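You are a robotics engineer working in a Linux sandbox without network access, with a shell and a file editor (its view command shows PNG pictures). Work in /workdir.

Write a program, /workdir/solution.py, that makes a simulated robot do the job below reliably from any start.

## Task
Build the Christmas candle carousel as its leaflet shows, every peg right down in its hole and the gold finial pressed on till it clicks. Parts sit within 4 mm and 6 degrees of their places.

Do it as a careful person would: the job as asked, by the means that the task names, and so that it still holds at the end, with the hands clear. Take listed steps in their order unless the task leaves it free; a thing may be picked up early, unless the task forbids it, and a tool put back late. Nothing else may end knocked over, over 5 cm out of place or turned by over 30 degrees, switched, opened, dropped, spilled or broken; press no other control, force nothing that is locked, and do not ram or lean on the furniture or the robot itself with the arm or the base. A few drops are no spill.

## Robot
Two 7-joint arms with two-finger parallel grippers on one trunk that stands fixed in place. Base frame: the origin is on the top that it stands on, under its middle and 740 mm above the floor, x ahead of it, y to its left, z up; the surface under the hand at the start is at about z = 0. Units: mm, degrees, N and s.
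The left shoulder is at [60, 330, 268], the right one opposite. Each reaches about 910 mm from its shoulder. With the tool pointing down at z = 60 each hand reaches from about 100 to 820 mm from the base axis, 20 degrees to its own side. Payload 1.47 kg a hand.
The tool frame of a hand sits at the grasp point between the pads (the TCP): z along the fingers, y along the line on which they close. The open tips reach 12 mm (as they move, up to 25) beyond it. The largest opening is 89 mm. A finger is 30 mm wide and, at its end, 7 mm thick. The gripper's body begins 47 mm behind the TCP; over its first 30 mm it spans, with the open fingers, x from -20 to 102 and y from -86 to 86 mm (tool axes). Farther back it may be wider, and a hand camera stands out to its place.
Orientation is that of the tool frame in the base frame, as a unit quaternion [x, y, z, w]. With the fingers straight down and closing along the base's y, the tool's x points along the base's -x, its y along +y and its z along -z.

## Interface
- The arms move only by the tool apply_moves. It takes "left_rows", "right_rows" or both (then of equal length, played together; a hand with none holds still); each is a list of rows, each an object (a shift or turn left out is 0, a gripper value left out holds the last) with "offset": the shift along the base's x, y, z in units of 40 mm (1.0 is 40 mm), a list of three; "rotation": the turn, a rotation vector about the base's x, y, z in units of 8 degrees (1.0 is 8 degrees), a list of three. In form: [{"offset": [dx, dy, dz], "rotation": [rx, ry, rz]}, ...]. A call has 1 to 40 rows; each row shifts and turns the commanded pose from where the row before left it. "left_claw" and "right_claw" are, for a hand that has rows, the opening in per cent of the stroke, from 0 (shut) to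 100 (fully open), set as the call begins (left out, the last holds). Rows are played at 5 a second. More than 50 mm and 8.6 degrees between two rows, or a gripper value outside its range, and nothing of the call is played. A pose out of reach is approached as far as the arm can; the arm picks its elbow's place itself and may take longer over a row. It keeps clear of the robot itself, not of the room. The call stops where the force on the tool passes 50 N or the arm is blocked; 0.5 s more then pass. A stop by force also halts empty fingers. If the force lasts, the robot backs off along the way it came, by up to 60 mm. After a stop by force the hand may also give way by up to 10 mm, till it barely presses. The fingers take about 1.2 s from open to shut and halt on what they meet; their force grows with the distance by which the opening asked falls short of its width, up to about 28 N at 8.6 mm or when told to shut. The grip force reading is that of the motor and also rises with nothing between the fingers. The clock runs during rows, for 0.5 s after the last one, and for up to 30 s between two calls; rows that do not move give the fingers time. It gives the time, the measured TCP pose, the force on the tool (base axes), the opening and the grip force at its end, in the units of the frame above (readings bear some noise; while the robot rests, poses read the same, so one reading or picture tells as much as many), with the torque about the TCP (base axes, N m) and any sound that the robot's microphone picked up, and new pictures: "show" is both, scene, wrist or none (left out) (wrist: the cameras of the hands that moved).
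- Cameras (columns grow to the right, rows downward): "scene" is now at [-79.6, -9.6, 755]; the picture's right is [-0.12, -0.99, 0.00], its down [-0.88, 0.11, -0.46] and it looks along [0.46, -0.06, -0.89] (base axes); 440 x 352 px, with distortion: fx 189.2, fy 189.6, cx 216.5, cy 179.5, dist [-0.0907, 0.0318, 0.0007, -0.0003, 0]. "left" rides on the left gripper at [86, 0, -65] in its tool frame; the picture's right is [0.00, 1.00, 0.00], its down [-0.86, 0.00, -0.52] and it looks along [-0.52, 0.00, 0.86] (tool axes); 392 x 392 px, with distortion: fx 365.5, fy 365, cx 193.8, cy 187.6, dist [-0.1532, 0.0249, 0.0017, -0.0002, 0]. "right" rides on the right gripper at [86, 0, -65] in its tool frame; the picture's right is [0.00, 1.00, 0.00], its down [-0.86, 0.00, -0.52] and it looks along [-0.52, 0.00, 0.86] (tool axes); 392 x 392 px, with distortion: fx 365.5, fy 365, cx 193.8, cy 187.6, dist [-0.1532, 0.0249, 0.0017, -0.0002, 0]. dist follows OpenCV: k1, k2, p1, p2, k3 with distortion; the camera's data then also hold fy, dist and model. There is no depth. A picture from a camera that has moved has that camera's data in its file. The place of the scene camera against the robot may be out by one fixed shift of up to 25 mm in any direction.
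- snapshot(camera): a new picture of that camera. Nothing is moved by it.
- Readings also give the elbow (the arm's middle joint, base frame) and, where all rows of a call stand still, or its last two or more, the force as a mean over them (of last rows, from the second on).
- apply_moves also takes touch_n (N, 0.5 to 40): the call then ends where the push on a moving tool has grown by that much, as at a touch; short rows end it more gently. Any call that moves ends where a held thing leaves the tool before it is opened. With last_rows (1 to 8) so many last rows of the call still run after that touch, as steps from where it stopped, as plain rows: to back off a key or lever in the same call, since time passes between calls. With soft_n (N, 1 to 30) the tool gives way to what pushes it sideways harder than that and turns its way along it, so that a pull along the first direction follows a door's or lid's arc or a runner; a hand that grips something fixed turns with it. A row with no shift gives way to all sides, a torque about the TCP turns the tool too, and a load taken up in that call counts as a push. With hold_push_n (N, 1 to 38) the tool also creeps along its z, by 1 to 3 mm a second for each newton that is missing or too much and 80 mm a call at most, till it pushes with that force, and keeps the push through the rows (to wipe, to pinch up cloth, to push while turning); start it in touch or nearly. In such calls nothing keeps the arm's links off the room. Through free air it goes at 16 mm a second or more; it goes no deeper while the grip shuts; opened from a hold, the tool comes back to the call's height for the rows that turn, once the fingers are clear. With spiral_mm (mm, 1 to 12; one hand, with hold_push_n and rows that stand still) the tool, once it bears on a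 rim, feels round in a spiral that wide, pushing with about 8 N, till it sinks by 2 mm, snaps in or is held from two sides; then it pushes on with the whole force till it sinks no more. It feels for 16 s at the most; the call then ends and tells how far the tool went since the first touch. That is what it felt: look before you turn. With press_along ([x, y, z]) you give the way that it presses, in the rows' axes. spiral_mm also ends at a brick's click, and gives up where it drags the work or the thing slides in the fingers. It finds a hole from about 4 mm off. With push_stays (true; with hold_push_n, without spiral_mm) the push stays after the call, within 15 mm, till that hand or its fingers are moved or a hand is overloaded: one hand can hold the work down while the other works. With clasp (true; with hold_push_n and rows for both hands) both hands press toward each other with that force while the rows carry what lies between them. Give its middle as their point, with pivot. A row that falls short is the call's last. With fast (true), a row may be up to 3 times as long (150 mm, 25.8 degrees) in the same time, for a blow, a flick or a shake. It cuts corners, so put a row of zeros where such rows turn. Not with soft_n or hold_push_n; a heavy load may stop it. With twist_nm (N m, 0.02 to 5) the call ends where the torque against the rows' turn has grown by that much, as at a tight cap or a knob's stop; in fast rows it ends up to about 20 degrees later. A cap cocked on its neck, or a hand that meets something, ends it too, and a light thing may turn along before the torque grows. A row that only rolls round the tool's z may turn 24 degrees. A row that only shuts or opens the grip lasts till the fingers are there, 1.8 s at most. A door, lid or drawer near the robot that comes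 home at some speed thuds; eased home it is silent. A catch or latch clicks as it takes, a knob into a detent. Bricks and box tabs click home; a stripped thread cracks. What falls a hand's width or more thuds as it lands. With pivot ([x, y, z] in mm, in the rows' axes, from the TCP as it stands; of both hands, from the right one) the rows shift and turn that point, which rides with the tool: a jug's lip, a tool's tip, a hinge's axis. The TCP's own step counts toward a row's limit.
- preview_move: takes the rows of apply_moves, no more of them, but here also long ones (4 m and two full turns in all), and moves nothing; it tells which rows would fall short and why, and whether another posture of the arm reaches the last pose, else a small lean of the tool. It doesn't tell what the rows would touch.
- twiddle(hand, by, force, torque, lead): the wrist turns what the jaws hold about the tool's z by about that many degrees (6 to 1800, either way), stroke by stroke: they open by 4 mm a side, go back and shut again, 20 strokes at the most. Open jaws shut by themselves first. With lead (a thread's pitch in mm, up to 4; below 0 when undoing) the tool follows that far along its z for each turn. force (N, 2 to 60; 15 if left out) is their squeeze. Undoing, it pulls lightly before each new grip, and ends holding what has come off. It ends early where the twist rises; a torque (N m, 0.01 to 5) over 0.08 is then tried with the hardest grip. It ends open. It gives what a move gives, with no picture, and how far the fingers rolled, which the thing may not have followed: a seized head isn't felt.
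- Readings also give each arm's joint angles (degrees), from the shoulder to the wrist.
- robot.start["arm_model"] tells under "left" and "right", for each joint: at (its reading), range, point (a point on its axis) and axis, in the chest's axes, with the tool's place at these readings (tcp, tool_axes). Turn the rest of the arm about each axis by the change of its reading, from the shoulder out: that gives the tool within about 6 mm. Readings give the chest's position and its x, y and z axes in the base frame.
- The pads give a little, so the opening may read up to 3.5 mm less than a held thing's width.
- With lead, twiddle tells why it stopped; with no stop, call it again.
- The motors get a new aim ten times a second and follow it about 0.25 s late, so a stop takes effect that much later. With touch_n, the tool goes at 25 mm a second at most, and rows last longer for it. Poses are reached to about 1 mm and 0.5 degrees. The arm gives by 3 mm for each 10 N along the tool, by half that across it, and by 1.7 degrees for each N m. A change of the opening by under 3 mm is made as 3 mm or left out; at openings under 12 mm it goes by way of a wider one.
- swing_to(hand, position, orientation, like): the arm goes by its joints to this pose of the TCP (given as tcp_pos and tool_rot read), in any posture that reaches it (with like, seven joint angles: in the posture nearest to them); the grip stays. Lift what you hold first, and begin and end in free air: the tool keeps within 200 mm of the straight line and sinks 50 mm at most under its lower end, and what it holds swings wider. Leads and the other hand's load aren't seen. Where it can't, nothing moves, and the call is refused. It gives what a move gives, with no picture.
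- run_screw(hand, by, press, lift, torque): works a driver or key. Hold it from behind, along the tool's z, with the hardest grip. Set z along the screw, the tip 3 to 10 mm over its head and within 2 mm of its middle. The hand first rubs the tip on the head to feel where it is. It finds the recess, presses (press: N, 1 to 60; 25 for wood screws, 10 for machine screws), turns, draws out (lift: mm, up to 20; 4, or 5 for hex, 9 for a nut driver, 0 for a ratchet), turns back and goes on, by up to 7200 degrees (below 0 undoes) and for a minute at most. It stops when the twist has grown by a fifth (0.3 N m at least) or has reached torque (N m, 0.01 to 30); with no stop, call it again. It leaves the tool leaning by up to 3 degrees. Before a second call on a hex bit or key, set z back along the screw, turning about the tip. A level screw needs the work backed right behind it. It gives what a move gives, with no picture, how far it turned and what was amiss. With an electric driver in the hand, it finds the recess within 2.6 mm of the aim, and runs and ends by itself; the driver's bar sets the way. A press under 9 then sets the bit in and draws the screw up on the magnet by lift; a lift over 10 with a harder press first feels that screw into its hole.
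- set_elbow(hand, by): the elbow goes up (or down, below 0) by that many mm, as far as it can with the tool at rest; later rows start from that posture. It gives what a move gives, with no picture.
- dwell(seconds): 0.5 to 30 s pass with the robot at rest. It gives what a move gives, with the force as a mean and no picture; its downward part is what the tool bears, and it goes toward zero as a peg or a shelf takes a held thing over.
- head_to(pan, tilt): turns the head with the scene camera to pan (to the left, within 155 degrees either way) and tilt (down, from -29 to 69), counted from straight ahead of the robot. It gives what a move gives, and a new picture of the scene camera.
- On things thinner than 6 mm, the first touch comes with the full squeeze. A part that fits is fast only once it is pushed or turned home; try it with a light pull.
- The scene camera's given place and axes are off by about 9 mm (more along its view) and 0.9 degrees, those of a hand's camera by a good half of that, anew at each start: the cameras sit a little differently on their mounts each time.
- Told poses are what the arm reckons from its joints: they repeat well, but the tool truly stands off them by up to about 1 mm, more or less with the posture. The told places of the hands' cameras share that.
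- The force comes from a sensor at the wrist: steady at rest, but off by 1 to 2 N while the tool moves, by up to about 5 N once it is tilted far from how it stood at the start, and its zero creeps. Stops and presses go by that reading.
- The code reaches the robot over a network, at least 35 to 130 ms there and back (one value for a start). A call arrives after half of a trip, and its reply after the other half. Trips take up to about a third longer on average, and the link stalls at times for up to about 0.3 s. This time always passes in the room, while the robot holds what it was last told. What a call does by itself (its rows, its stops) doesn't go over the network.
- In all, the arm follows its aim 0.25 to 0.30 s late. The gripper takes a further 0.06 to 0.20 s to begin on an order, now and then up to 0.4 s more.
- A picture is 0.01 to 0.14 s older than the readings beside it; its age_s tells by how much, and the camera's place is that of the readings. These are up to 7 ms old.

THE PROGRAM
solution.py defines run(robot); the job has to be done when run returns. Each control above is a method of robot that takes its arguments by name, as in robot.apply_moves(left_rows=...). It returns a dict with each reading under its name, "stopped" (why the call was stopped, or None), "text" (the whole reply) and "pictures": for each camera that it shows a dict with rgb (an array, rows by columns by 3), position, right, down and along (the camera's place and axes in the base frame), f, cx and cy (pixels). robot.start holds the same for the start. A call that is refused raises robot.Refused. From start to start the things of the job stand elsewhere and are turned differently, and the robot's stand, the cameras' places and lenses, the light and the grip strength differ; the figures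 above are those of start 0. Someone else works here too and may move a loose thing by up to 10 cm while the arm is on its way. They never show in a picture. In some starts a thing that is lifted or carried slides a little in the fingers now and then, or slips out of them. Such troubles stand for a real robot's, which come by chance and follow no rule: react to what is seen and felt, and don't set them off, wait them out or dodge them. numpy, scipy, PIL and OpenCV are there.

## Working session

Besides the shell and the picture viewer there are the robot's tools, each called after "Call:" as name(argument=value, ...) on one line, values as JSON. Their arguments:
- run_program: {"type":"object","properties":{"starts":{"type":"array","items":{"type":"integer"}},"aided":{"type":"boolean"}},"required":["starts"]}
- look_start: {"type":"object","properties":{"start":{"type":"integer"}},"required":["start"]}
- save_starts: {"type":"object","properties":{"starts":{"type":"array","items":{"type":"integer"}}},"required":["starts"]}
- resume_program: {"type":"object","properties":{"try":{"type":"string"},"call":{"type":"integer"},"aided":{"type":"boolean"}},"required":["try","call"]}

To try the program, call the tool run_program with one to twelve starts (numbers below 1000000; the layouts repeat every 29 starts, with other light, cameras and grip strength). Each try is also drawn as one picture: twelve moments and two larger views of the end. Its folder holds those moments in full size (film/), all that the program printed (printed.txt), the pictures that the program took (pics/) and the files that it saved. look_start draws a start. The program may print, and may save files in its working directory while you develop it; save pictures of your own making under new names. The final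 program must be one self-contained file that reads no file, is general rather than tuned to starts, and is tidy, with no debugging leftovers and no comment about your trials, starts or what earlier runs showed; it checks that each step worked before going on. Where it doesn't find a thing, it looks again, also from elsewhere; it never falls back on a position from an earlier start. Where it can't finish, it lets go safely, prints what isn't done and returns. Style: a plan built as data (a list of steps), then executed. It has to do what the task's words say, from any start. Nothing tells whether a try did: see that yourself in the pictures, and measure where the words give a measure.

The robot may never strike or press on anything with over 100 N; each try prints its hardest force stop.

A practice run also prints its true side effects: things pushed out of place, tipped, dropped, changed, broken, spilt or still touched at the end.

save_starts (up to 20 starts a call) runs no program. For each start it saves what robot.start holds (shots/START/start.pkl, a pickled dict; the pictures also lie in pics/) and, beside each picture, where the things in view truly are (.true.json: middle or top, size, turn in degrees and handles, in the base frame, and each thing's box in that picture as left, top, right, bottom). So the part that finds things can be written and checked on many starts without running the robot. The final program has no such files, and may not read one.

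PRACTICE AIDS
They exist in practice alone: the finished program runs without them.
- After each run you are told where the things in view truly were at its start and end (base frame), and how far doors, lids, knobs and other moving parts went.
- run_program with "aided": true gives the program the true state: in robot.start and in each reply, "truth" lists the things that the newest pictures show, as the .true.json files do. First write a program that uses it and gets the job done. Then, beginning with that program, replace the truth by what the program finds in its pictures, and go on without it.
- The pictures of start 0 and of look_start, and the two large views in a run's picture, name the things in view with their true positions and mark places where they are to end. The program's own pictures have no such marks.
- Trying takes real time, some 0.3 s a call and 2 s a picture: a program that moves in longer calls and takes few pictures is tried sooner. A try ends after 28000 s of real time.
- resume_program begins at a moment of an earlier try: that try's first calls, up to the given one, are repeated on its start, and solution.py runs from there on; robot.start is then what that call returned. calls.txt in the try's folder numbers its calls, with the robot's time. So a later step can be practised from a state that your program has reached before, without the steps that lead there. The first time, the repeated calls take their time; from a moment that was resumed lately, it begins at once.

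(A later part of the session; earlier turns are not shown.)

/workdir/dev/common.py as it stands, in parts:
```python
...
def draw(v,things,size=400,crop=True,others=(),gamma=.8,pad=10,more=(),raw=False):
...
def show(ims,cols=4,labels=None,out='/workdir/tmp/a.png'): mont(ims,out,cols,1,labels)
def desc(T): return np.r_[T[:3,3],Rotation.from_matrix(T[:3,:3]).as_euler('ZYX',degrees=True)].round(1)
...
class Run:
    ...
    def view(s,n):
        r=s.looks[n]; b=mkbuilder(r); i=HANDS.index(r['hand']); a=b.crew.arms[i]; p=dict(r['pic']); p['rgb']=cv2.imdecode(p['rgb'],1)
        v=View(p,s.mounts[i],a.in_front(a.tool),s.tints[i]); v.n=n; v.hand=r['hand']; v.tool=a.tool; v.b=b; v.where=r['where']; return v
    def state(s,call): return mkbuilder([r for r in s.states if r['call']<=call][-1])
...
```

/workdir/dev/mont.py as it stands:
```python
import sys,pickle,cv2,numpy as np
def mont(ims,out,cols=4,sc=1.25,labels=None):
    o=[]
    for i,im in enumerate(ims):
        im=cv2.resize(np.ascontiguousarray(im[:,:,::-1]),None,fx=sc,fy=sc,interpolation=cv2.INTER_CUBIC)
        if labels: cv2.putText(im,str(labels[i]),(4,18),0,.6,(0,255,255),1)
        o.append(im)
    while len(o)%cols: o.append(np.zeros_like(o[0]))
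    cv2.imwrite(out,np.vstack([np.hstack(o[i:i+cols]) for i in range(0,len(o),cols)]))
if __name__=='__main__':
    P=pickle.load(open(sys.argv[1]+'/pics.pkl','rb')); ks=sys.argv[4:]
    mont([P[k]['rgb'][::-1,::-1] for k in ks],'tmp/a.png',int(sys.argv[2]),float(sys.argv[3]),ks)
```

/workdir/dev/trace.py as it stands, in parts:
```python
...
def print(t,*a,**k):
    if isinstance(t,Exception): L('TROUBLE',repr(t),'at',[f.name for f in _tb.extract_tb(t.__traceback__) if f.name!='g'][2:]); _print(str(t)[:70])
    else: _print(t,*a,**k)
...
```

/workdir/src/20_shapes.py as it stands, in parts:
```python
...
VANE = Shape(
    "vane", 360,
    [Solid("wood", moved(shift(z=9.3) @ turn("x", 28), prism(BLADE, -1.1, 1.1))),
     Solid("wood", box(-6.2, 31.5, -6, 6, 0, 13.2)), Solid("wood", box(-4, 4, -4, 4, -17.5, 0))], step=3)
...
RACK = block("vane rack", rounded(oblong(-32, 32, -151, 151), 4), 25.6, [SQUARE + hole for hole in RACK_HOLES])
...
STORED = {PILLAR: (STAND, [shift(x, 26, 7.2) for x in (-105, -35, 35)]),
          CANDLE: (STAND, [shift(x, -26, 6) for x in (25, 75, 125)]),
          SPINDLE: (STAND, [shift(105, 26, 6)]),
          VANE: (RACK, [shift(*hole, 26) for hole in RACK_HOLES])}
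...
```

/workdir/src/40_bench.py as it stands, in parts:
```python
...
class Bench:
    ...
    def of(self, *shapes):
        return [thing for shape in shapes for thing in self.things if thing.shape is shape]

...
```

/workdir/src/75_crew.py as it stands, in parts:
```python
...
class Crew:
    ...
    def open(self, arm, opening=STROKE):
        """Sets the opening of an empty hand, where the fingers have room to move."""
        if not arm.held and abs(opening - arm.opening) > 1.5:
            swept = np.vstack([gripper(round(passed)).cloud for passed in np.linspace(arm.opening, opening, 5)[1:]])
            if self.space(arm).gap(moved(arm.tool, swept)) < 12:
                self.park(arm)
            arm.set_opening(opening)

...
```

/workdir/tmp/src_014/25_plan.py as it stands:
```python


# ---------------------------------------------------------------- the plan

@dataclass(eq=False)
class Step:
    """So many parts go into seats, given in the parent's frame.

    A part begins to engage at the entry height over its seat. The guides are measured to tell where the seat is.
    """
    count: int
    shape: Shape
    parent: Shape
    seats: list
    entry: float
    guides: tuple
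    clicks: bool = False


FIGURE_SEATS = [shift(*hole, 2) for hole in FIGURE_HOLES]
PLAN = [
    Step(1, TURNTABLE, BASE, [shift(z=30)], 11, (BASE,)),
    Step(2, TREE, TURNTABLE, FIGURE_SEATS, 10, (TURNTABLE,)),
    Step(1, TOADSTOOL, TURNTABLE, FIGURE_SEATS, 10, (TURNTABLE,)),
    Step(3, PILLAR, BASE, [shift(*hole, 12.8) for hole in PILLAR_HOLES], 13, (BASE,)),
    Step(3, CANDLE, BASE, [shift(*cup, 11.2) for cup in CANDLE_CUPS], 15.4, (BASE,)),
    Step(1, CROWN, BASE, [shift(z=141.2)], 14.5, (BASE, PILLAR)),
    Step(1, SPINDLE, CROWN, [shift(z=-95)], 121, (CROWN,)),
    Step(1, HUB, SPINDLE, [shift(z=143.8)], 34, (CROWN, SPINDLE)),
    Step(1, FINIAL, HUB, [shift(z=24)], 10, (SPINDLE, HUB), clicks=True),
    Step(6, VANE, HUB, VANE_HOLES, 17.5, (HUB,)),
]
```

```bash
cd /workdir && cat src/35_finding.py src/75_crew.py
```

```text
# ---------------------------------------------------------------- finding things

# Ranges of log(red / green) and log(green / blue), counted from the mat's own.
COLOURS = {"walnut": ((0.2, 0.6), (-0.1, 0.22)), "wood": ((0.21, 0.5), (0.11, 0.55)),
           "pine": ((0.17, 0.38), (0.05, 0.3)), "red": ((0.6, 3.0), (-0.4, 0.4)),
           "gold": ((0.12, 0.8), (0.36, 3.0)), "green": ((-3.0, -0.2), (0.12, 3.0)),
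           "white": ((0.08, 0.3), (-0.08, 0.18)), "paper": ((0.07, 0.9), (-0.15, 0.5))}
LIKELY, SURE, GOOD = 0.38, 0.5, 0.62
RODS = (PILLAR, CANDLE, SPINDLE)


def chroma(view):
    logs = np.log(np.maximum(cv2.GaussianBlur(view.image, (0, 0), 0.8), 0) + 4)
    return logs[..., :2] - logs[..., 1:]


def mat_tint(view):
    """The commonest greenish colour of the picture."""
    colours = chroma(view)[view.valid]
    counts, reds, blues = np.histogram2d(*colours.T, bins=30, range=((-0.32, -0.02), (0.0, 0.3)))
    row, column = np.unravel_index(cv2.GaussianBlur(counts, (0, 0), 1).argmax(), counts.shape)
    return np.median(colours[norm(colours - (reds[row], blues[column]), axis=1) < 0.05], axis=0)


def coloured(view, colour):
    """From 0 to 1, how surely each pixel has the colour."""
    if colour not in view.colours:
        low, high = np.array(COLOURS[colour], np.float32).T
        relative = chroma(view) - view.tint
        inside = np.minimum(relative - low, high - relative).min(2)
        view.colours[colour] = np.float32(np.clip(0.5 + inside / 0.06, 0, 1) * (view.image.max(2) > 25))
    return view.colours[colour]


def stencil(view, things, grown=0):
    mask = np.zeros(view.valid.shape, np.uint8)
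    for thing in things:
        if moved(inv(view.pose), thing.centre)[2] > 30:
            for _, flat in view.silhouettes(thing.shape, thing.pose):
                cv2.fillConvexPoly(mask, flat.round().astype(np.int32), 1)
    return cv2.dilate(mask, np.ones((2 * grown + 1,) * 2)) > 0


def known_edges(view, things):
    """Where the picture has edges of these things."""
    mask = np.zeros(view.valid.shape, np.uint8)
    for thing in things:
        if moved(inv(view.pose), thing.centre)[2] > 30:
            points, normals = outline(view, thing.shape, thing.pose, [other for other in things if other is not thing])
            strokes = view.pixels(points)[:, None] + (normals[:, ::-1] * (1, -1))[:, None] * [[-2], [2]]
            cv2.polylines(mask, list(np.int32(strokes.round())), False, 1, 4)
    return mask > 0


def likeness(thing, views, others, trust=0.2):
    """From 0 to 1, how well the views bear out that the thing is at its pose.

    Its outline may lie on edges or on the border of its colour. Edges round a wrong colour count by the trust.
    """
    others = [other for other in others if other is not thing]
    body = thing.shape.solids[0]
    core = moved(thing.pose, body.centre + np.vstack([(body.points - body.centre) * share for share in (0.4, 0.75)]))
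    total = weight = 0.0
    for view in views:
        edges = Edges(view, thing, others, thing.pose, np.zeros(6), 5)
        if edges.count >= 8:
            member, shown = coloured(view, body.colour), core[view.shows(core, others)]
            colour = sampled(member, view.pixels(shown)[None]).mean() if len(shown) else 0.5
            inside, outside = sampled(member, [edges.pixels - 2 * edges.normals, edges.pixels + 2 * edges.normals])
            merit = max(edges.support * min(1.0, trust + 1.2 * colour), 0.8 * np.mean(inside * (1 - outside)))
            total, weight = total + edges.count * merit, weight + edges.count
    return total / max(weight, 20)


def levelled(thing):
    """The pose of a round thing that lies, with its y axis level and no part of it in the mat."""
    frame = thing.pose @ turn("z", bearing(thing.pose[2]))
    return shift(z=max(0, -moved(frame, thing.shape.points)[:, 2].min())) @ frame


@lru_cache(maxsize=None)
def rests(shape):
    """The ways in which a shape comes to lie on a level top, with its middle over the origin."""
    if shape is VANE:
        found = [shape.resting(turn("x", roll), (42, 0, 7)) for roll in (-30, -85, 150)] + [shape.standing(np.eye(4))]
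    elif not shape.period:
        found = [np.eye(4)] * (shape not in RODS) + [levelled(Thing(shape, shape.resting(turn("y", 90))))]
    else:
        found = [np.eye(4)]
    return [shift(*-moved(rest, shape.centre)[:2]) @ rest for rest in found]


def template(view, shape, frame, zoom, half):
    """A pattern that answers to the shape's edges in one layer and to its colour in the other."""
    middle = view.pixels(shape.centre, frame)
    mask = np.zeros((4 * half + 2,) * 2, np.uint8)
    for _, flat in view.silhouettes(shape, frame):
        cv2.fillConvexPoly(mask, np.int32(((flat - middle) * zoom + half + 0.25) * 32), 255, shift=4)
    mask = np.float32(cv2.resize(mask, None, fx=0.5, fy=0.5, interpolation=cv2.INTER_AREA)) / 255
    return np.dstack([mask / (np.hypot(*np.gradient(mask)).sum() + 1), 0.5 * mask / (mask.sum() + 1)])


def proposals(view, shape, height, allowed):
    """Resting poses at this height that match the allowed part of the picture, each with its merit."""
    member = coloured(view, shape.colour) * (allowed & view.valid)
    size = shape.radius * view.scale_at(view.point_at(view.middle, height))
    zoom = min(1.0, 24 / size)
    small = cv2.warpAffine(cv2.GaussianBlur(np.dstack([member * view.image.max(2), member]), (0, 0), 0.9 / zoom),
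                           np.array([(zoom, 0, 0), (0, zoom, 0)]), np.int32(view.size * zoom))
    down, right = np.gradient(small[..., 0])
    strength = np.hypot(down, right) + 6
    small[..., 0] = -np.gradient(down / strength, axis=0) - np.gradient(right / strength, axis=1)
    spots = np.argwhere(small[..., 1] > 0.5)[:, ::-1]
    cells, found = spots // 64 @ (1, 100), []
    for cell in np.unique(cells):
        group = spots[cells == cell]
        for rest in rests(shape) if len(group) > 5 else ():
            level = height + moved(rest, shape.centre)[2]
            place = view.point_at(group.mean(0) / zoom, level)
            half = int(min(1.3 * shape.radius * view.scale_at(place) * zoom, 70)) + 2
            low, high = group.min(0), group.max(0) + 2 * half + 1
            window = np.pad(small, ((half, half), (half, half), (0, 0)))[low[1]:high[1], low[0]:high[0]]
            for yaw in np.arange(0, max(shape.period if rest[2, 2] > 0.999 else 360, 1), 10):
                attitude = turn("z", yaw) @ rest
                pattern = template(view, shape, shift(*place[:2], height) @ attitude, zoom, half)
                _, merit, _, at = cv2.minMaxLoc(cv2.matchTemplate(window, pattern, cv2.TM_CCORR))
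                found.append((merit, shift(*view.point_at((low + at) / zoom, level)[:2], height) @ attitude))
    return found


def distinct(shape, ranked, count):
    """The best few poses that differ from each other, and no more than four at one place."""
    chosen = []
    for _, frame in sorted(ranked, key=lambda entry: -entry[0]):
        new = Thing(shape, frame)
        close = [old for old in chosen if norm(old.centre - new.centre) < 0.3 * shape.radius + 10]
        if len(close) < 4 and all(apart(nearest_twin(shape, frame, old.pose), old.pose)[1] > 15 for old in close):
            chosen.append(new)
            if len(chosen) == count:
                break
    return chosen


def overlapping(one, other):
    if norm(one.centre - other.centre) > one.shape.radius + other.shape.radius:
        return False
    points = moved(inv(other.pose), one.cloud[::3])
    depth = np.min([solid.depth_of(points) for solid in other.shape.solids], axis=0)
    return (depth < (6 if one.shape is other.shape else -3)).mean() > 0.35


def candidates(shape, views, known, count, within, supports=()):
    """Fitted guesses at things of a shape that lie on the mat or on the supports, at places that pass the test."""
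    ranked = []
    for view, support in product(views, [None, *supports]):
        below = [support, support.home] if support else []
        allowed = ~stencil(view, [thing for thing in known if thing not in below] + view.in_front, 2)
        if support:
            allowed &= stencil(view, [support], int(shape.radius * view.scale_at(support.centre)))
        for merit, frame in proposals(view, shape, support.deck if support else 0.0, allowed):
            centre = moved(frame, shape.centre)
            if merit > 0.4 and within(centre):
                if not support or norm((support.cloud - centre)[:, :2], axis=1).min() < 15:
                    ranked.append((merit, frame))
    things = distinct(shape, ranked, count)
    for thing in things:
        for share in (1.0, 1.0, 0.4):
            thing.pose = fitted(thing, views, share * looseness(thing, 2 + 0.05 * shape.radius), known)
    return things


def leaflet_guesses(views, known):
    """Fitted guesses at the leaflet, which is too big for one picture: its face is paper, and its surround isn't."""
    face = [(106 * up, y, 290 * up) for up in (0.04, 0.15, 0.3, 0.45) for y in np.linspace(-200, 200, 11)]
    round_it = [(-12, y, 0) for y in np.linspace(-200, 200, 22)]
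    round_it += [(106 * up, y, 290 * up) for up in np.linspace(0, 0.3, 5) for y in (-225, 225)]
    frames = [shift(x, y) @ turn("z", yaw)
              for x, y, yaw in product(range(400, 660, 10), range(-500, 600, 12), range(-8, 9, 4))]
    points, merits = np.array([moved(frame, face + round_it) for frame in frames]), 0
    for view in views:
        paper = (2 * coloured(view, "paper") - 1) * (view.valid & ~stencil(view, known + view.in_front, 2))
        merits += sampled(paper, view.pixels(points)) @ np.repeat((1, -1), (len(face), len(round_it)))
    guesses = [Thing(LEAFLET, frames[k]) for k in np.argsort(-merits)[:40:5]]
    for guess, share in product(guesses, (1.0, 1.0, 0.4)):
        guess.pose = fitted(guess, views, share * looseness(guess, 12), known)
    return guesses


def looseness(thing, sideways):
    """How far a loose thing may be from its pose: what stands on its foot neither tilts nor rises."""
    lean = 0.5 if thing.pose[2, 2] > 0.998 and thing.shape is not VANE else 6
    return np.array([sideways, sideways, min(lean, sideways), lean, lean, 5])


def best_spin(thing, views, known):
    """The pose of a round or many-sided thing, turned so that its holes fit."""
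    tries = [Thing(thing.shape, thing.pose @ turn("z", spin)) for spin in range(0, thing.shape.period, 12)]
    others = [other for other in known if other is not thing]
    for one in tries:
        one.pose = fitted(one, views, (1, 1, 0.3, 0.3, 0.3, 5), others, one.pose)
    return max(tries, key=lambda one: likeness(one, views, others)).pose


def slid_along(thing, views, others):
    """The thing's pose. A rod's is slid to where its ends fit best, which its long edges don't tell."""
    if thing.shape not in RODS:
        return thing.pose
    merits = {by: likeness(Thing(thing.shape, thing.pose @ shift(z=by)), views, others, 0.7)
              for by in range(-36, 37, 3)}
    return thing.pose @ shift(z=max(merits, key=lambda by: merits[by] - 0.012 * abs(by) ** 0.5))


def double(thing, found, views):
    """Whether the pictures of things already found account for the thing."""
    masks = [(stencil(view, [thing]) & view.valid, stencil(view, found, 1)) for view in views]
    return sum((new & old).sum() for new, old in masks) > 0.75 * sum(new.sum() for new, _ in masks)


def mirage(thing, views, known):
    """Whether most of the thing's outline lies on edges that belong to the known things beside it."""
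    near = [other for other in known if norm(other.cloud - thing.centre, axis=1).min() < thing.shape.radius + 20]
    borrowed = []
    for view in views:
        if view.shows(thing.cloud[::20], []).any():
            columns, rows = np.int32(view.pixels(outline(view, thing.shape, thing.pose, known)[0])).T
            borrowed.append(known_edges(view, near)[rows, columns])
    return sum(one.sum() for one in borrowed) > 0.5 * sum(len(one) for one in borrowed)


def best_of(things, views, known, count):
    """The guesses that the views bear out best and that leave each other room. A guess's own merit is a handicap."""
    found = []
    for thing in things:
        thing.merit += likeness(thing, views, known)
    for thing in sorted(things, key=lambda one: -one.merit):
        if len(found) == count or thing.merit < LIKELY:
            break
        crowded = any(overlapping(thing, old) for old in known + found)
        if crowded or double(thing, found, views) or mirage(thing, views, known):
            continue
        if thing.shape in (BASE, TURNTABLE, HUB):
            thing.pose = best_spin(thing, views, known)
        found.append(thing)
    return found


def holder_with_contents(shape, views, known, within):
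    """A holder and the things that stand in its holes. They tell which block it is and which way round it stands."""
    blocks = sorted(candidates(shape, views, known, 12, within), key=lambda one: -likeness(one, views, known))
    ways = []
    for place, half_turn in product(distinct(shape, [(-k, one.pose) for k, one in enumerate(blocks)], 4), (0, 180)):
        holder = Thing(shape, place.pose @ turn("z", half_turn))
        holder.pose = fitted(holder, views, (4, 4, 0.3, 0.3, 0.3, 1), known)
        things = [Thing(kind, holder.pose @ hole, holder)
                  for kind, (where, holes) in STORED.items() if where is shape for hole in holes]
        for thing in things:
            thing.pose = fitted(thing, views, (1.5, 1.5, 0.3, 1, 1, 3), known + [holder], thing.pose)
        things = [thing for thing in best_of(things, views, known + [holder], len(things)) if thing.merit > SURE]
        if things:
            offsets = [(one.pose - in_its_hole(one))[:2, 3] for one in things]
            holder.pose = shift(*np.median(offsets, axis=0)) @ holder.pose
        holder.merit = likeness(holder, views, known + things)
        if holder.merit > LIKELY:
            ways.append([holder] + things)
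    return max(ways, key=lambda way: sum(thing.merit for thing in way), default=[])


# ---------------------------------------------------------------- both arms: getting about and looking

class Crew:
    """Both arms. One works at a time; the other rests aside or lends its camera."""

    def __init__(self, robot, bench):
        readings = dict(robot.start)
        self.bench = bench
        self.arms = left, right = [Arm(robot, readings, hand) for hand in HANDS]
        left.other, right.other = right, left
        self.surveyed = False

    @property
    def held(self):
        return [arm.held for arm in self.arms if arm.held]

    def space(self, arm, without=(), other_postures=None, besides=()):
        things = [thing for thing in (*self.bench.obstacles, *besides) if thing not in (arm.held, *without)]
        postures = [arm.other.joints] if other_postures is None else other_postures
        return Space(arm, things, np.array(postures), floor=75.0 if self.surveyed else 205.0)

    def rise(self):
        """Leaves the start for the rest postures, above anything that may stand on the mat."""
        for arm in self.arms:
            arm.glide(shift(min(arm.tool[0, 3], 380), arm.tool[1, 3], 420) @ DOWN)
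        self.park(*sorted(self.arms, key=lambda arm: -abs(arm.tool[1, 3])))

    def park(self, *arms):
        """Takes the arms to their rest postures. Where one is hemmed in, either of them makes room."""
        for arm, _ in product(arms, range(6)):
            if not arm.resting:
                for find, one in product((Space.way_to_rest, Space.detour_to_rest, Space.way_aside), (arm, arm.other)):
                    way = None if one.resting else find(self.space(one))
                    if way:
                        one.travel(way)
                        break
        if not all(arm.resting for arm in arms):
            raise Trouble("an arm found no way back to its rest")

    def withdraw(self, arm):
        """Draws a hand out from among the things: upwards with a load, else back along its fingers."""
        for _ in range(6):
            if self.space(arm).carries(arm.joints[None], 6):
                break
            arm.glide(shift(z=30) @ arm.tool if arm.held else arm.tool @ shift(z=-30), 5, touch_n=8)

    def go(self, arm, stops):
        """Takes the arm to the first stop, fit to go on through the others."""
        if not arm.other.held:
            self.park(arm.other)
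        way = self.space(arm).way(stops)
        if way is None:
            self.park(arm)
            space = self.space(arm)
            way = space.way(stops) or space.detour(stops[0], space.postures(stops, 2))
        if not (way and arm.travel(way) and arm.reaches(*stops[1:])):
            arm.tried.append(stops[1])
            raise Trouble(f"the {arm.hand} arm found no free way")

    def view_from(self, arm, tools, other_postures=None):
        """A list with the view from the first of the tool poses that the arm can get to, if any."""
        space = self.space(arm, other_postures=other_postures)
        for tool in tools:
            way = space.way([tool]) if space.gap(moved(tool, gripper(round(arm.opening)).cloud)) > 22 else None
            if way and arm.travel(way):
                return [arm.look()]
        return []

    def overview(self, arm, x, y):
        """A list with a view of the mat round this place."""
        self.park(arm.other)
        self.open(arm)
        heading = SIDE[arm.hand] * np.interp(SIDE[arm.hand] * y, (330, 570), (0, 40 if x < 300 else 10))
        pitch = np.interp(x, (190, 420, 600), (8 if abs(heading) > 20 else -5, 15, 25))
        options = product((0, -50, 50), (0, -10, 10, 20), (0, 20, -20, 40, -40))
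        return self.view_from(arm, [looking_at((x, y, 0), 530 + farther, heading + aside, pitch + flatter)
                                    for farther, flatter, aside in options])

    def open(self, arm, opening=STROKE):
        """Sets the opening of an empty hand, where the fingers have room to move."""
        if not arm.held and abs(opening - arm.opening) > 1.5:
            swept = np.vstack([gripper(round(passed)).cloud for passed in np.linspace(arm.opening, opening, 5)[1:]])
            if self.space(arm).gap(moved(arm.tool, swept)) < 12:
                self.park(arm)
            arm.set_opening(opening)

    def close_view(self, arm, thing, earlier, guides=(), other_postures=None, distances=(230, 290)):
        """A list with the view that adds the most to what earlier cameras tell about the thing and the guides."""
        hinge = pose((thing.centre + thing.pose[:3, 3]) / 2 if guides else thing.centre)
        space = self.space(arm, other_postures=other_postures)
        subjects = [(one, [other for other in self.bench.things + self.bench.fixtures if other is not one])
                    for one in (thing, *guides)]
        known = [[Trace(camera, one, others, hinge) for camera in earlier] for one, others in subjects]
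        hand, ranked = gripper(round(arm.opening)).cloud, []
        for heading, pitch in product(range(0, 360, 15), (45, 60, 75) if guides else (20, 45)):
            for distance in distances:
                tool = looking_at(hinge[:3, 3], distance, heading, pitch)
                points = moved(tool, hand)
                if points[:, 2].min() > 70 and space.gap(points) > 22 and space.postures([tool]):
                    added = [Trace(arm.camera_at(tool), one, others, hinge) for one, others in subjects]
                    cost = doubt(known[0] + added[:1]) + 0.02 * doubt(added[:1])
                    if guides:
                        cost += doubt(known[-1] + added[-1:]) + 0.02 * doubt(added[1:])
                    ranked.append((cost, tool))
                    break
        return self.view_from(arm, [tool for _, tool in sorted(ranked, key=lambda entry: entry[0])], other_postures)

    def calibrate(self, arm):
        """Finds how the hand's camera sits on its mount, from views of the base. Gives the widest of them."""
        views = []
        for y in (self.bench.middle, 200, -200):
            views = self.overview(arm, 380, y)
            self.bench.search(BASE, views)
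            if self.bench.of(BASE):
                break
        else:
            raise Trouble("the base isn't to be seen")
        base, = self.bench.of(BASE)
        above, side = shift(*base.pose[:2, 3], 260), SIDE[arm.hand]
        choices = [[above @ turn("z", (yaw + more) * side) @ DOWN for more in (0, -25, 25)] for yaw in (-20, 70, 160)]
        choices += [[looking_at(base.centre, distance, heading * side, 31) for distance in (420, 470)]
                    for heading in (60, -30, 30, -60, 90, 0)]
        for tools in choices:
            if len(views) < 5:
                views += self.view_from(arm, tools)
        for _ in range(2):
            sightings = {view: at for view in views if (at := sighting(base, view)) is not None}
            arm.mount[:], miss = mount_from(sightings) if len(sightings) > 2 else (np.eye(4), np.inf)
            if miss > 1 or not self.bench.refit(base, views, (7, 7, 0.1, 0.1, 0.1, 2)) or base.merit < SURE:
                arm.mount[:] = np.eye(4)
                self.bench.forget(base)
                raise Trouble("the views of the base don't agree")
        return views[:1]

    def sweep(self, arm, aside=0.0):
        """Views of the arm's half of the mat."""
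        side, middle = SIDE[arm.hand], self.bench.middle
        places = [(420, middle + 15 + 95 * side), (190, 130 * side), (420, middle + 25 + 355 * side), (190, 570 * side)]
        return [view for x, y in places if self.bench.on_mat((x, y - 120 * side))
                for view in self.overview(arm, x + aside, y + aside)]

    def first_survey(self):
        views = []
        for arm in self.arms:
            views += self.calibrate(arm)
            views += self.sweep(arm)
        self.bench.review(views)
        self.surveyed = True

    def survey(self, aside):
        views = [view for arm in self.arms for view in self.sweep(arm, aside)]
        self.bench.review(views, self.held)

    def look_round(self, place):
        """Views of a place from above and from two sides."""
        arm = self.nearer_arm(place)
        views = self.overview(arm, *place[:2])
        outward = bearing(place - arm.shoulder)
        for side in (-1, 1):
            options = product((400, 470), (32, 20), (80, 50, 110, 20))
            views += self.view_from(arm, [looking_at((*place[:2], 20), distance, outward + side * aside, pitch)
                                          for distance, pitch, aside in options])
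        return views

    def look_at_carousel(self):
        """Views of the carousel from three sides, as far as a free hand gets there."""
        base, = self.bench.of(BASE)
        arm = self.nearer_arm(base.centre)
        middle = np.mean([part.centre for part in (base, *self.bench.riders(base))], axis=0)
        self.park(arm.other)
        self.open(arm)
        views = []
        for aside in (-70, 0, 70):
            options = product((1, 0.7, 0.4), (50, 40, 30), (380, 330))
            views += self.view_from(arm, [
                looking_at(middle, distance, bearing(middle - arm.shoulder) + share * aside, pitch)
                for share, pitch, distance in options])
        return views

    def nearer_arm(self, point):
        return min(self.arms, key=lambda arm: (bool(arm.held), abs(norm((point - arm.shoulder)[:2]) - 350)))

    def inspect(self, thing):
        """Measures a loose thing from two sides. Tells whether it is still there."""
        arm = self.nearer_arm(thing.centre)
        self.park(arm.other)
        self.open(arm)
        views = self.close_view(arm, thing, [])
        views += self.close_view(arm, thing, views)
        if thing.shape is VANE and not thing.home:
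            self.bench.find_top_side(thing, views)
        if len(views) > 1 and not thing.home and not (self.confirm(thing, views) and thing.merit > GOOD):
            self.bench.find_attitude(thing, views)
        return self.confirm(thing, views), views

    def gauge(self, arm, views):
        """Finds how the part in the hand sits there. Tells whether the views show it."""
        part, hinge, guesses = arm.held, arm.tool @ shift(z=15), []
        others = [other for other in self.bench.things if other is not part]
        for tilt in (0, -12, 12, -25, 25, -40, 40, -60, 60):
            guess = Thing(part.shape, hinge @ turn("y", tilt) @ inv(hinge) @ part.pose)
            guess.pose = fitted(guess, views, (3, 0.8, 4, 2, 5, 2), others, hinge)
            guess.pose = slid_along(guess, views, others)
            guess.pose = fitted(guess, views, (1, 0.7, 1, 1, 2, 1), others, hinge)
            guess.merit = likeness(guess, views, others, 0.7) - abs(tilt) / 400
            guesses.append(guess)
            if guess.merit > GOOD:
                break
        best = max(guesses, key=lambda one: one.merit)
        if best.merit > LIKELY:
            part.pose, part.merit = nearest_twin(part.shape, best.pose, part.pose), best.merit
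            arm.grip = inv(arm.tool) @ part.pose
        return best.merit > LIKELY

    def confirm(self, thing, views):
        """Refits a thing and the holders beside it. Tells whether the views show it."""
        for holder in self.bench.of(STAND, RACK):
            if norm(holder.cloud - thing.centre, axis=1).min() < thing.shape.radius + 25:
                self.bench.refit(holder, views, (1, 1, 0.2, 0.1, 0.1, 0.3))
        return self.bench.refit(thing, views, (2, 2, 0.3, 1, 1, 2) if thing.home else looseness(thing, 3))
```

```bash
cd /workdir && cat dev/common.py dev/t36.py; sed -n 1,68p runs/026_start120/log.txt | grep -E "look [0-9]|mount" | cut -c1-120
```

```text
import pickle,time,glob,sys,json,os
sys.path.insert(0,'/workdir/dev')
from mont import mont
for _f in sorted(glob.glob('/workdir/src/*.py')): exec(compile(open(_f).read(),_f,'exec'))
np.set_printoptions(precision=2,suppress=True,linewidth=170)
def toolpose(read,h): return pose(read[h+'_tcp_pos'],Rotation.from_quat(read[h+'_tool_rot']).as_matrix())
def load(run,mounts=None):
    P=pickle.load(open(f'/workdir/runs/{run}/pics.pkl','rb')); V={}
    if mounts is None:
        cal=pickle.load(open('/workdir/tmp/cal0.pkl','rb')); mounts={h:motion(cal[h[0].upper()]) for h in HANDS}; mounts['scene']=np.eye(4)
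    for k,p in P.items():
        h=p.get('hand') or ('right' if k.startswith(('baseR','cr','rack')) else 'left')
        v=View(p,mounts[h]); v.hand=h; v.read=p.get('read')
        if h!='scene':
            v.tool=toolpose(v.read,h) if v.read else v.told@inv(CAMERA)
            v.in_front=[Thing(fingers(round(v.read[h+'_gripper_width']) if v.read else 89),v.tool)]
        V[k]=v
    return V,mounts
def draw(v,things,size=400,crop=True,others=(),gamma=.8,pad=10,more=(),raw=False):
    uv=[v.pixels(outline(v,t.shape,t.pose,[o for o in list(others)+list(things) if o is not t])[0]) for t in things]
    al=np.vstack(uv+[np.zeros((0,2))])
    if crop and len(al): lo,hi=al.min(0),al.max(0); c=(lo+hi)/2; h=(hi-lo).max()/2+pad
    else: c=v.middle; h=v.size.max()/2-14
    sc=size/2/h*(1 if v.size[0]!=v.size[1] else -1)
    A=np.array([[sc,0,size/2-sc*c[0]],[0,sc,size/2-sc*c[1]]])
    im=(255*(cv2.warpAffine(v.image,A,(size,size),flags=cv2.INTER_CUBIC).clip(0,255)/255)**gamma).astype(np.uint8)
    uv+=[v.pixels(outline(v,t.shape,t.pose,[o for o in more if o is not t])[0]) for t in more if t not in things]
    if raw: return im
    for u,col in zip(uv,[(0,255,255),(255,0,255),(0,255,0),(80,120,255)]*20):
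        for p in u@A[:,:2].T+A[:,2]: cv2.circle(im,(int(p[0]*16),int(p[1]*16)),12,col,-1,cv2.LINE_AA,4)
    return im
def show(ims,cols=4,labels=None,out='/workdir/tmp/a.png'): mont(ims,out,cols,1,labels)
def desc(T): return np.r_[T[:3,3],Rotation.from_matrix(T[:3,:3]).as_euler('ZYX',degrees=True)].round(1)
NAMES={'carousel base':BASE,'round turntable':TURNTABLE,'toadstool':TOADSTOOL,'fir tree':TREE,'turned pillar':PILLAR,'candle':CANDLE,'three-cornered crown':CROWN,'long spindle':SPINDLE,'fan hub':HUB,'fan vane':VANE}
def truth(start):
    T={}
    for f in glob.glob(f'/workdir/shots/{start}/pics/*.true.json'):
        for t in json.load(open(f))['things']: T[(t['name'],tuple(t['centre']))]=t
    out=[]
    for t in T.values():
        s=NAMES.get(t['name'])
        if s and t['tilt']<3: out.append(Thing(s,shift(*t['centre'])@turn('z',t['yaw'])@shift(*-s.centre)))
    return out
def fit(S,P,vs,spread,others=(),hinge=None): return fitted(Thing(S,P),vs,spread,others,hinge)
def sup(v,S,F,o=()): return edge_support(v,Thing(S,F),o)[0]
SH={s.name:s for s in list(globals().values()) if isinstance(s,Shape)}
def stream(f):
    out=[]; f=open(f,'rb')
    while True:
        try: out.append(pickle.load(f))
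        except Exception: return out
def mkthings(rec):
    T=[Thing(SH[n],p.copy(),None,m) for n,p,h,m in rec['things']]
    for t,(n,p,h,m) in zip(T,rec['things']): t.home=None if h is None else T[h]
    return T
class FakeRobot:
    class Refused(Exception): pass
    def __init__(s,read): s.start=read
    def preview_move(s,**k): return dict(text="every row is in reach")
def mkbuilder(rec):
    b=Builder(FakeRobot(rec["read"]),PLAN); b.bench.things=T=mkthings(rec); b.crew.surveyed=True
    for a,r in zip(b.crew.arms,rec['arms']):
        a.mount[:]=r['mount']; a.tint=r['tint']; a.grip=r['grip']; a.held=None if r['held'] is None else T[r['held']]
    return b
class Run:
    def __init__(s,name):
        s.dir=glob.glob(f'/workdir/runs/{name}')[0]; s.looks={r['n']:r for r in stream(s.dir+'/looks.pkl')}; s.states=stream(s.dir+'/states.pkl')
        s.mounts=[a['mount'] for a in s.states[-1]['arms']]; s.tints=[a['tint'] for a in s.states[-1]['arms']]
    def view(s,n):
        r=s.looks[n]; b=mkbuilder(r); i=HANDS.index(r['hand']); a=b.crew.arms[i]; p=dict(r['pic']); p['rgb']=cv2.imdecode(p['rgb'],1)
        v=View(p,s.mounts[i],a.in_front(a.tool),s.tints[i]); v.n=n; v.hand=r['hand']; v.tool=a.tool; v.b=b; v.where=r['where']; return v
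    def state(s,call): return mkbuilder([r for r in s.states if r['call']<=call][-1])
class KinRobot(FakeRobot):
    """kinematics only"""
    def __init__(s,b): s.b=b; s.n=0
    def _set(s,a,q):
        T=a.chain.tool_at(q); s.n+=1
        return {a.hand+'_joint angles':list(q),a.hand+'_tcp_pos':T[:3,3],a.hand+'_tool_rot':Rotation.from_matrix(T[:3,:3]).as_quat(),'stopped':None}
    def swing_to(s,hand,like,**k): return s._set(s.b.crew.arms[HANDS.index(hand)],np.array(like))
    def apply_moves(s,**k):
        a=s.b.crew.arms[0 if 'left_rows' in k else 1]; T=a.chain.tool_at(a.joints); P=[]
        for r in k[a.hand+'_rows']: T=nudged(T,np.r_[np.array(r['offset'])*40,np.array(r['rotation'])*8]); P.append(T)
        path=a.chain.follow(a.joints,P); out=s._set(a,a.joints if path is None else path[-1])
        if a.hand+'_claw' in k: out[a.hand+'_gripper_width']=max(10,k[a.hand+'_claw']*.89)
        return out
def kin(b):
    r=KinRobot(b)
    for a in b.crew.arms: a.robot=r; a.look=lambda:None; a.readings.update(r._set(a,a.joints))
    b.crew.gauge=lambda *a:True; b.last_look=lambda *a:None
    return r
def edge_support(view,thing,others):
    e=Edges(view,thing,[o for o in others if o is not thing],thing.pose,np.zeros(6),5); return (e.support,e.count) if e.count>=8 else (0.,0)
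# first survey, offline, with the present code
exec(open('/workdir/dev/common.py').read())
k,n=int(sys.argv[1]),int(sys.argv[2])
runs=sorted(os.path.basename(d) for p in sys.argv[3:] for d in glob.glob('/workdir/runs/'+p))
for name in runs[k::n]:
    R=Run(name); ns=[i for i,r in R.looks.items() if 'first_survey' in r['where'] and 'overview' in r['where']]
    views=[R.view(i) for i in ns]; old=mkbuilder(R.states[0]).bench
    b=Bench(); b.things=[t for t in old.things if t.shape is BASE]; t0=time.process_time()
    b.review(views)
    bad=[(t.shape.name,round(t.merit,2),desc(t.pose)[:3].tolist()) for t in old.things if not any(norm(u.centre-t.centre)<6 for u in b.of(t.shape))]
    new=[(t.shape.name,round(t.merit,2),desc(t.pose)[:3].tolist()) for t in b.things if not any(norm(u.centre-t.centre)<6 for u in old.of(t.shape))]
    print(name,len(old.things),len(b.things),round(time.process_time()-t0),'lost',bad,'new',new,flush=True)
[7 18s]   look 1 left first_survey/calibrate/overview/view_from
[9 23s]   look 2 left first_survey/calibrate/view_from
[11 27s]   look 3 left first_survey/calibrate/view_from
[13 31s]   look 4 left first_survey/calibrate/view_from
[15 36s]   look 5 left first_survey/calibrate/view_from
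[15 36s] mount left [ 3.2 -2.1 -1.3  0.2  0.2 -0.3]
[17 41s]   look 6 left first_survey/sweep/overview/view_from
[19 44s]   look 7 left first_survey/sweep/overview/view_from
[21 48s]   look 8 left first_survey/sweep/overview/view_from
[23 51s]   look 9 left first_survey/sweep/overview/view_from
[28 59s]   look 10 right first_survey/calibrate/overview/view_from
[30 62s]   look 11 right first_survey/calibrate/view_from
[32 66s]   look 12 right first_survey/calibrate/view_from
[34 70s]   look 13 right first_survey/calibrate/view_from
[37 78s]   look 14 right first_survey/calibrate/view_from
[37 78s] mount right [-4.6  1.  -0.6  0.  -0.3 -0.1]
[39 82s]   look 15 right first_survey/sweep/overview/view_from
[41 86s]   look 16 right first_survey/sweep/overview/view_from
[43 88s]   look 17 right first_survey/sweep/overview/view_from
```

```bash
cd /workdir && cat > dev/t50.py <<'E'
exec(open('/workdir/dev/common.py').read())
R=Run('026_start120'); b=R.state(45).bench
rack,=b.of(RACK)
ims=[]
for n in (1,6,8,9):
    v=R.view(n); ims+=[draw(v,[rack],400,raw=True,pad=25)]
for n in (1,6,8,9):
    v=R.view(n); ims+=[draw(v,[rack],400,pad=25,more=b.of(VANE))]
for n in (176,177,178,179):
    v=R.view(n); ims+=[draw(v,v.b.bench.of(RACK,VANE),400,crop=False)]
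show(ims,4)
print(STORED[VANE][1] and [desc(h) for h in STORED[VANE][1]])
E
python3 dev/t50.py; grep -n "RACK" src/20_shapes.py src/25_plan.py
```

```text
[array([ -23., -135.,   26.,    0.,    0.,    0.]), array([-23., -81.,  26.,   0.,   0.,   0.]), array([-23., -27.,  26.,   0.,   0.,   0.]), array([-23.,  27.,  26.,   0.,   0.,   0.]), array([-23.,  81.,  26.,   0.,   0.,   0.]), array([-23., 135.,  26.,   0.,   0.,   0.])]
src/20_shapes.py:134:RACK_HOLES = [(-23, 54 * k - 135) for k in range(6)]
src/20_shapes.py:198:RACK = block("vane rack", rounded(oblong(-32, 32, -151, 151), 4), 25.6, [SQUARE + hole for hole in RACK_HOLES])
src/20_shapes.py:225:          VANE: (RACK, [shift(*hole, 26) for hole in RACK_HOLES])}
```

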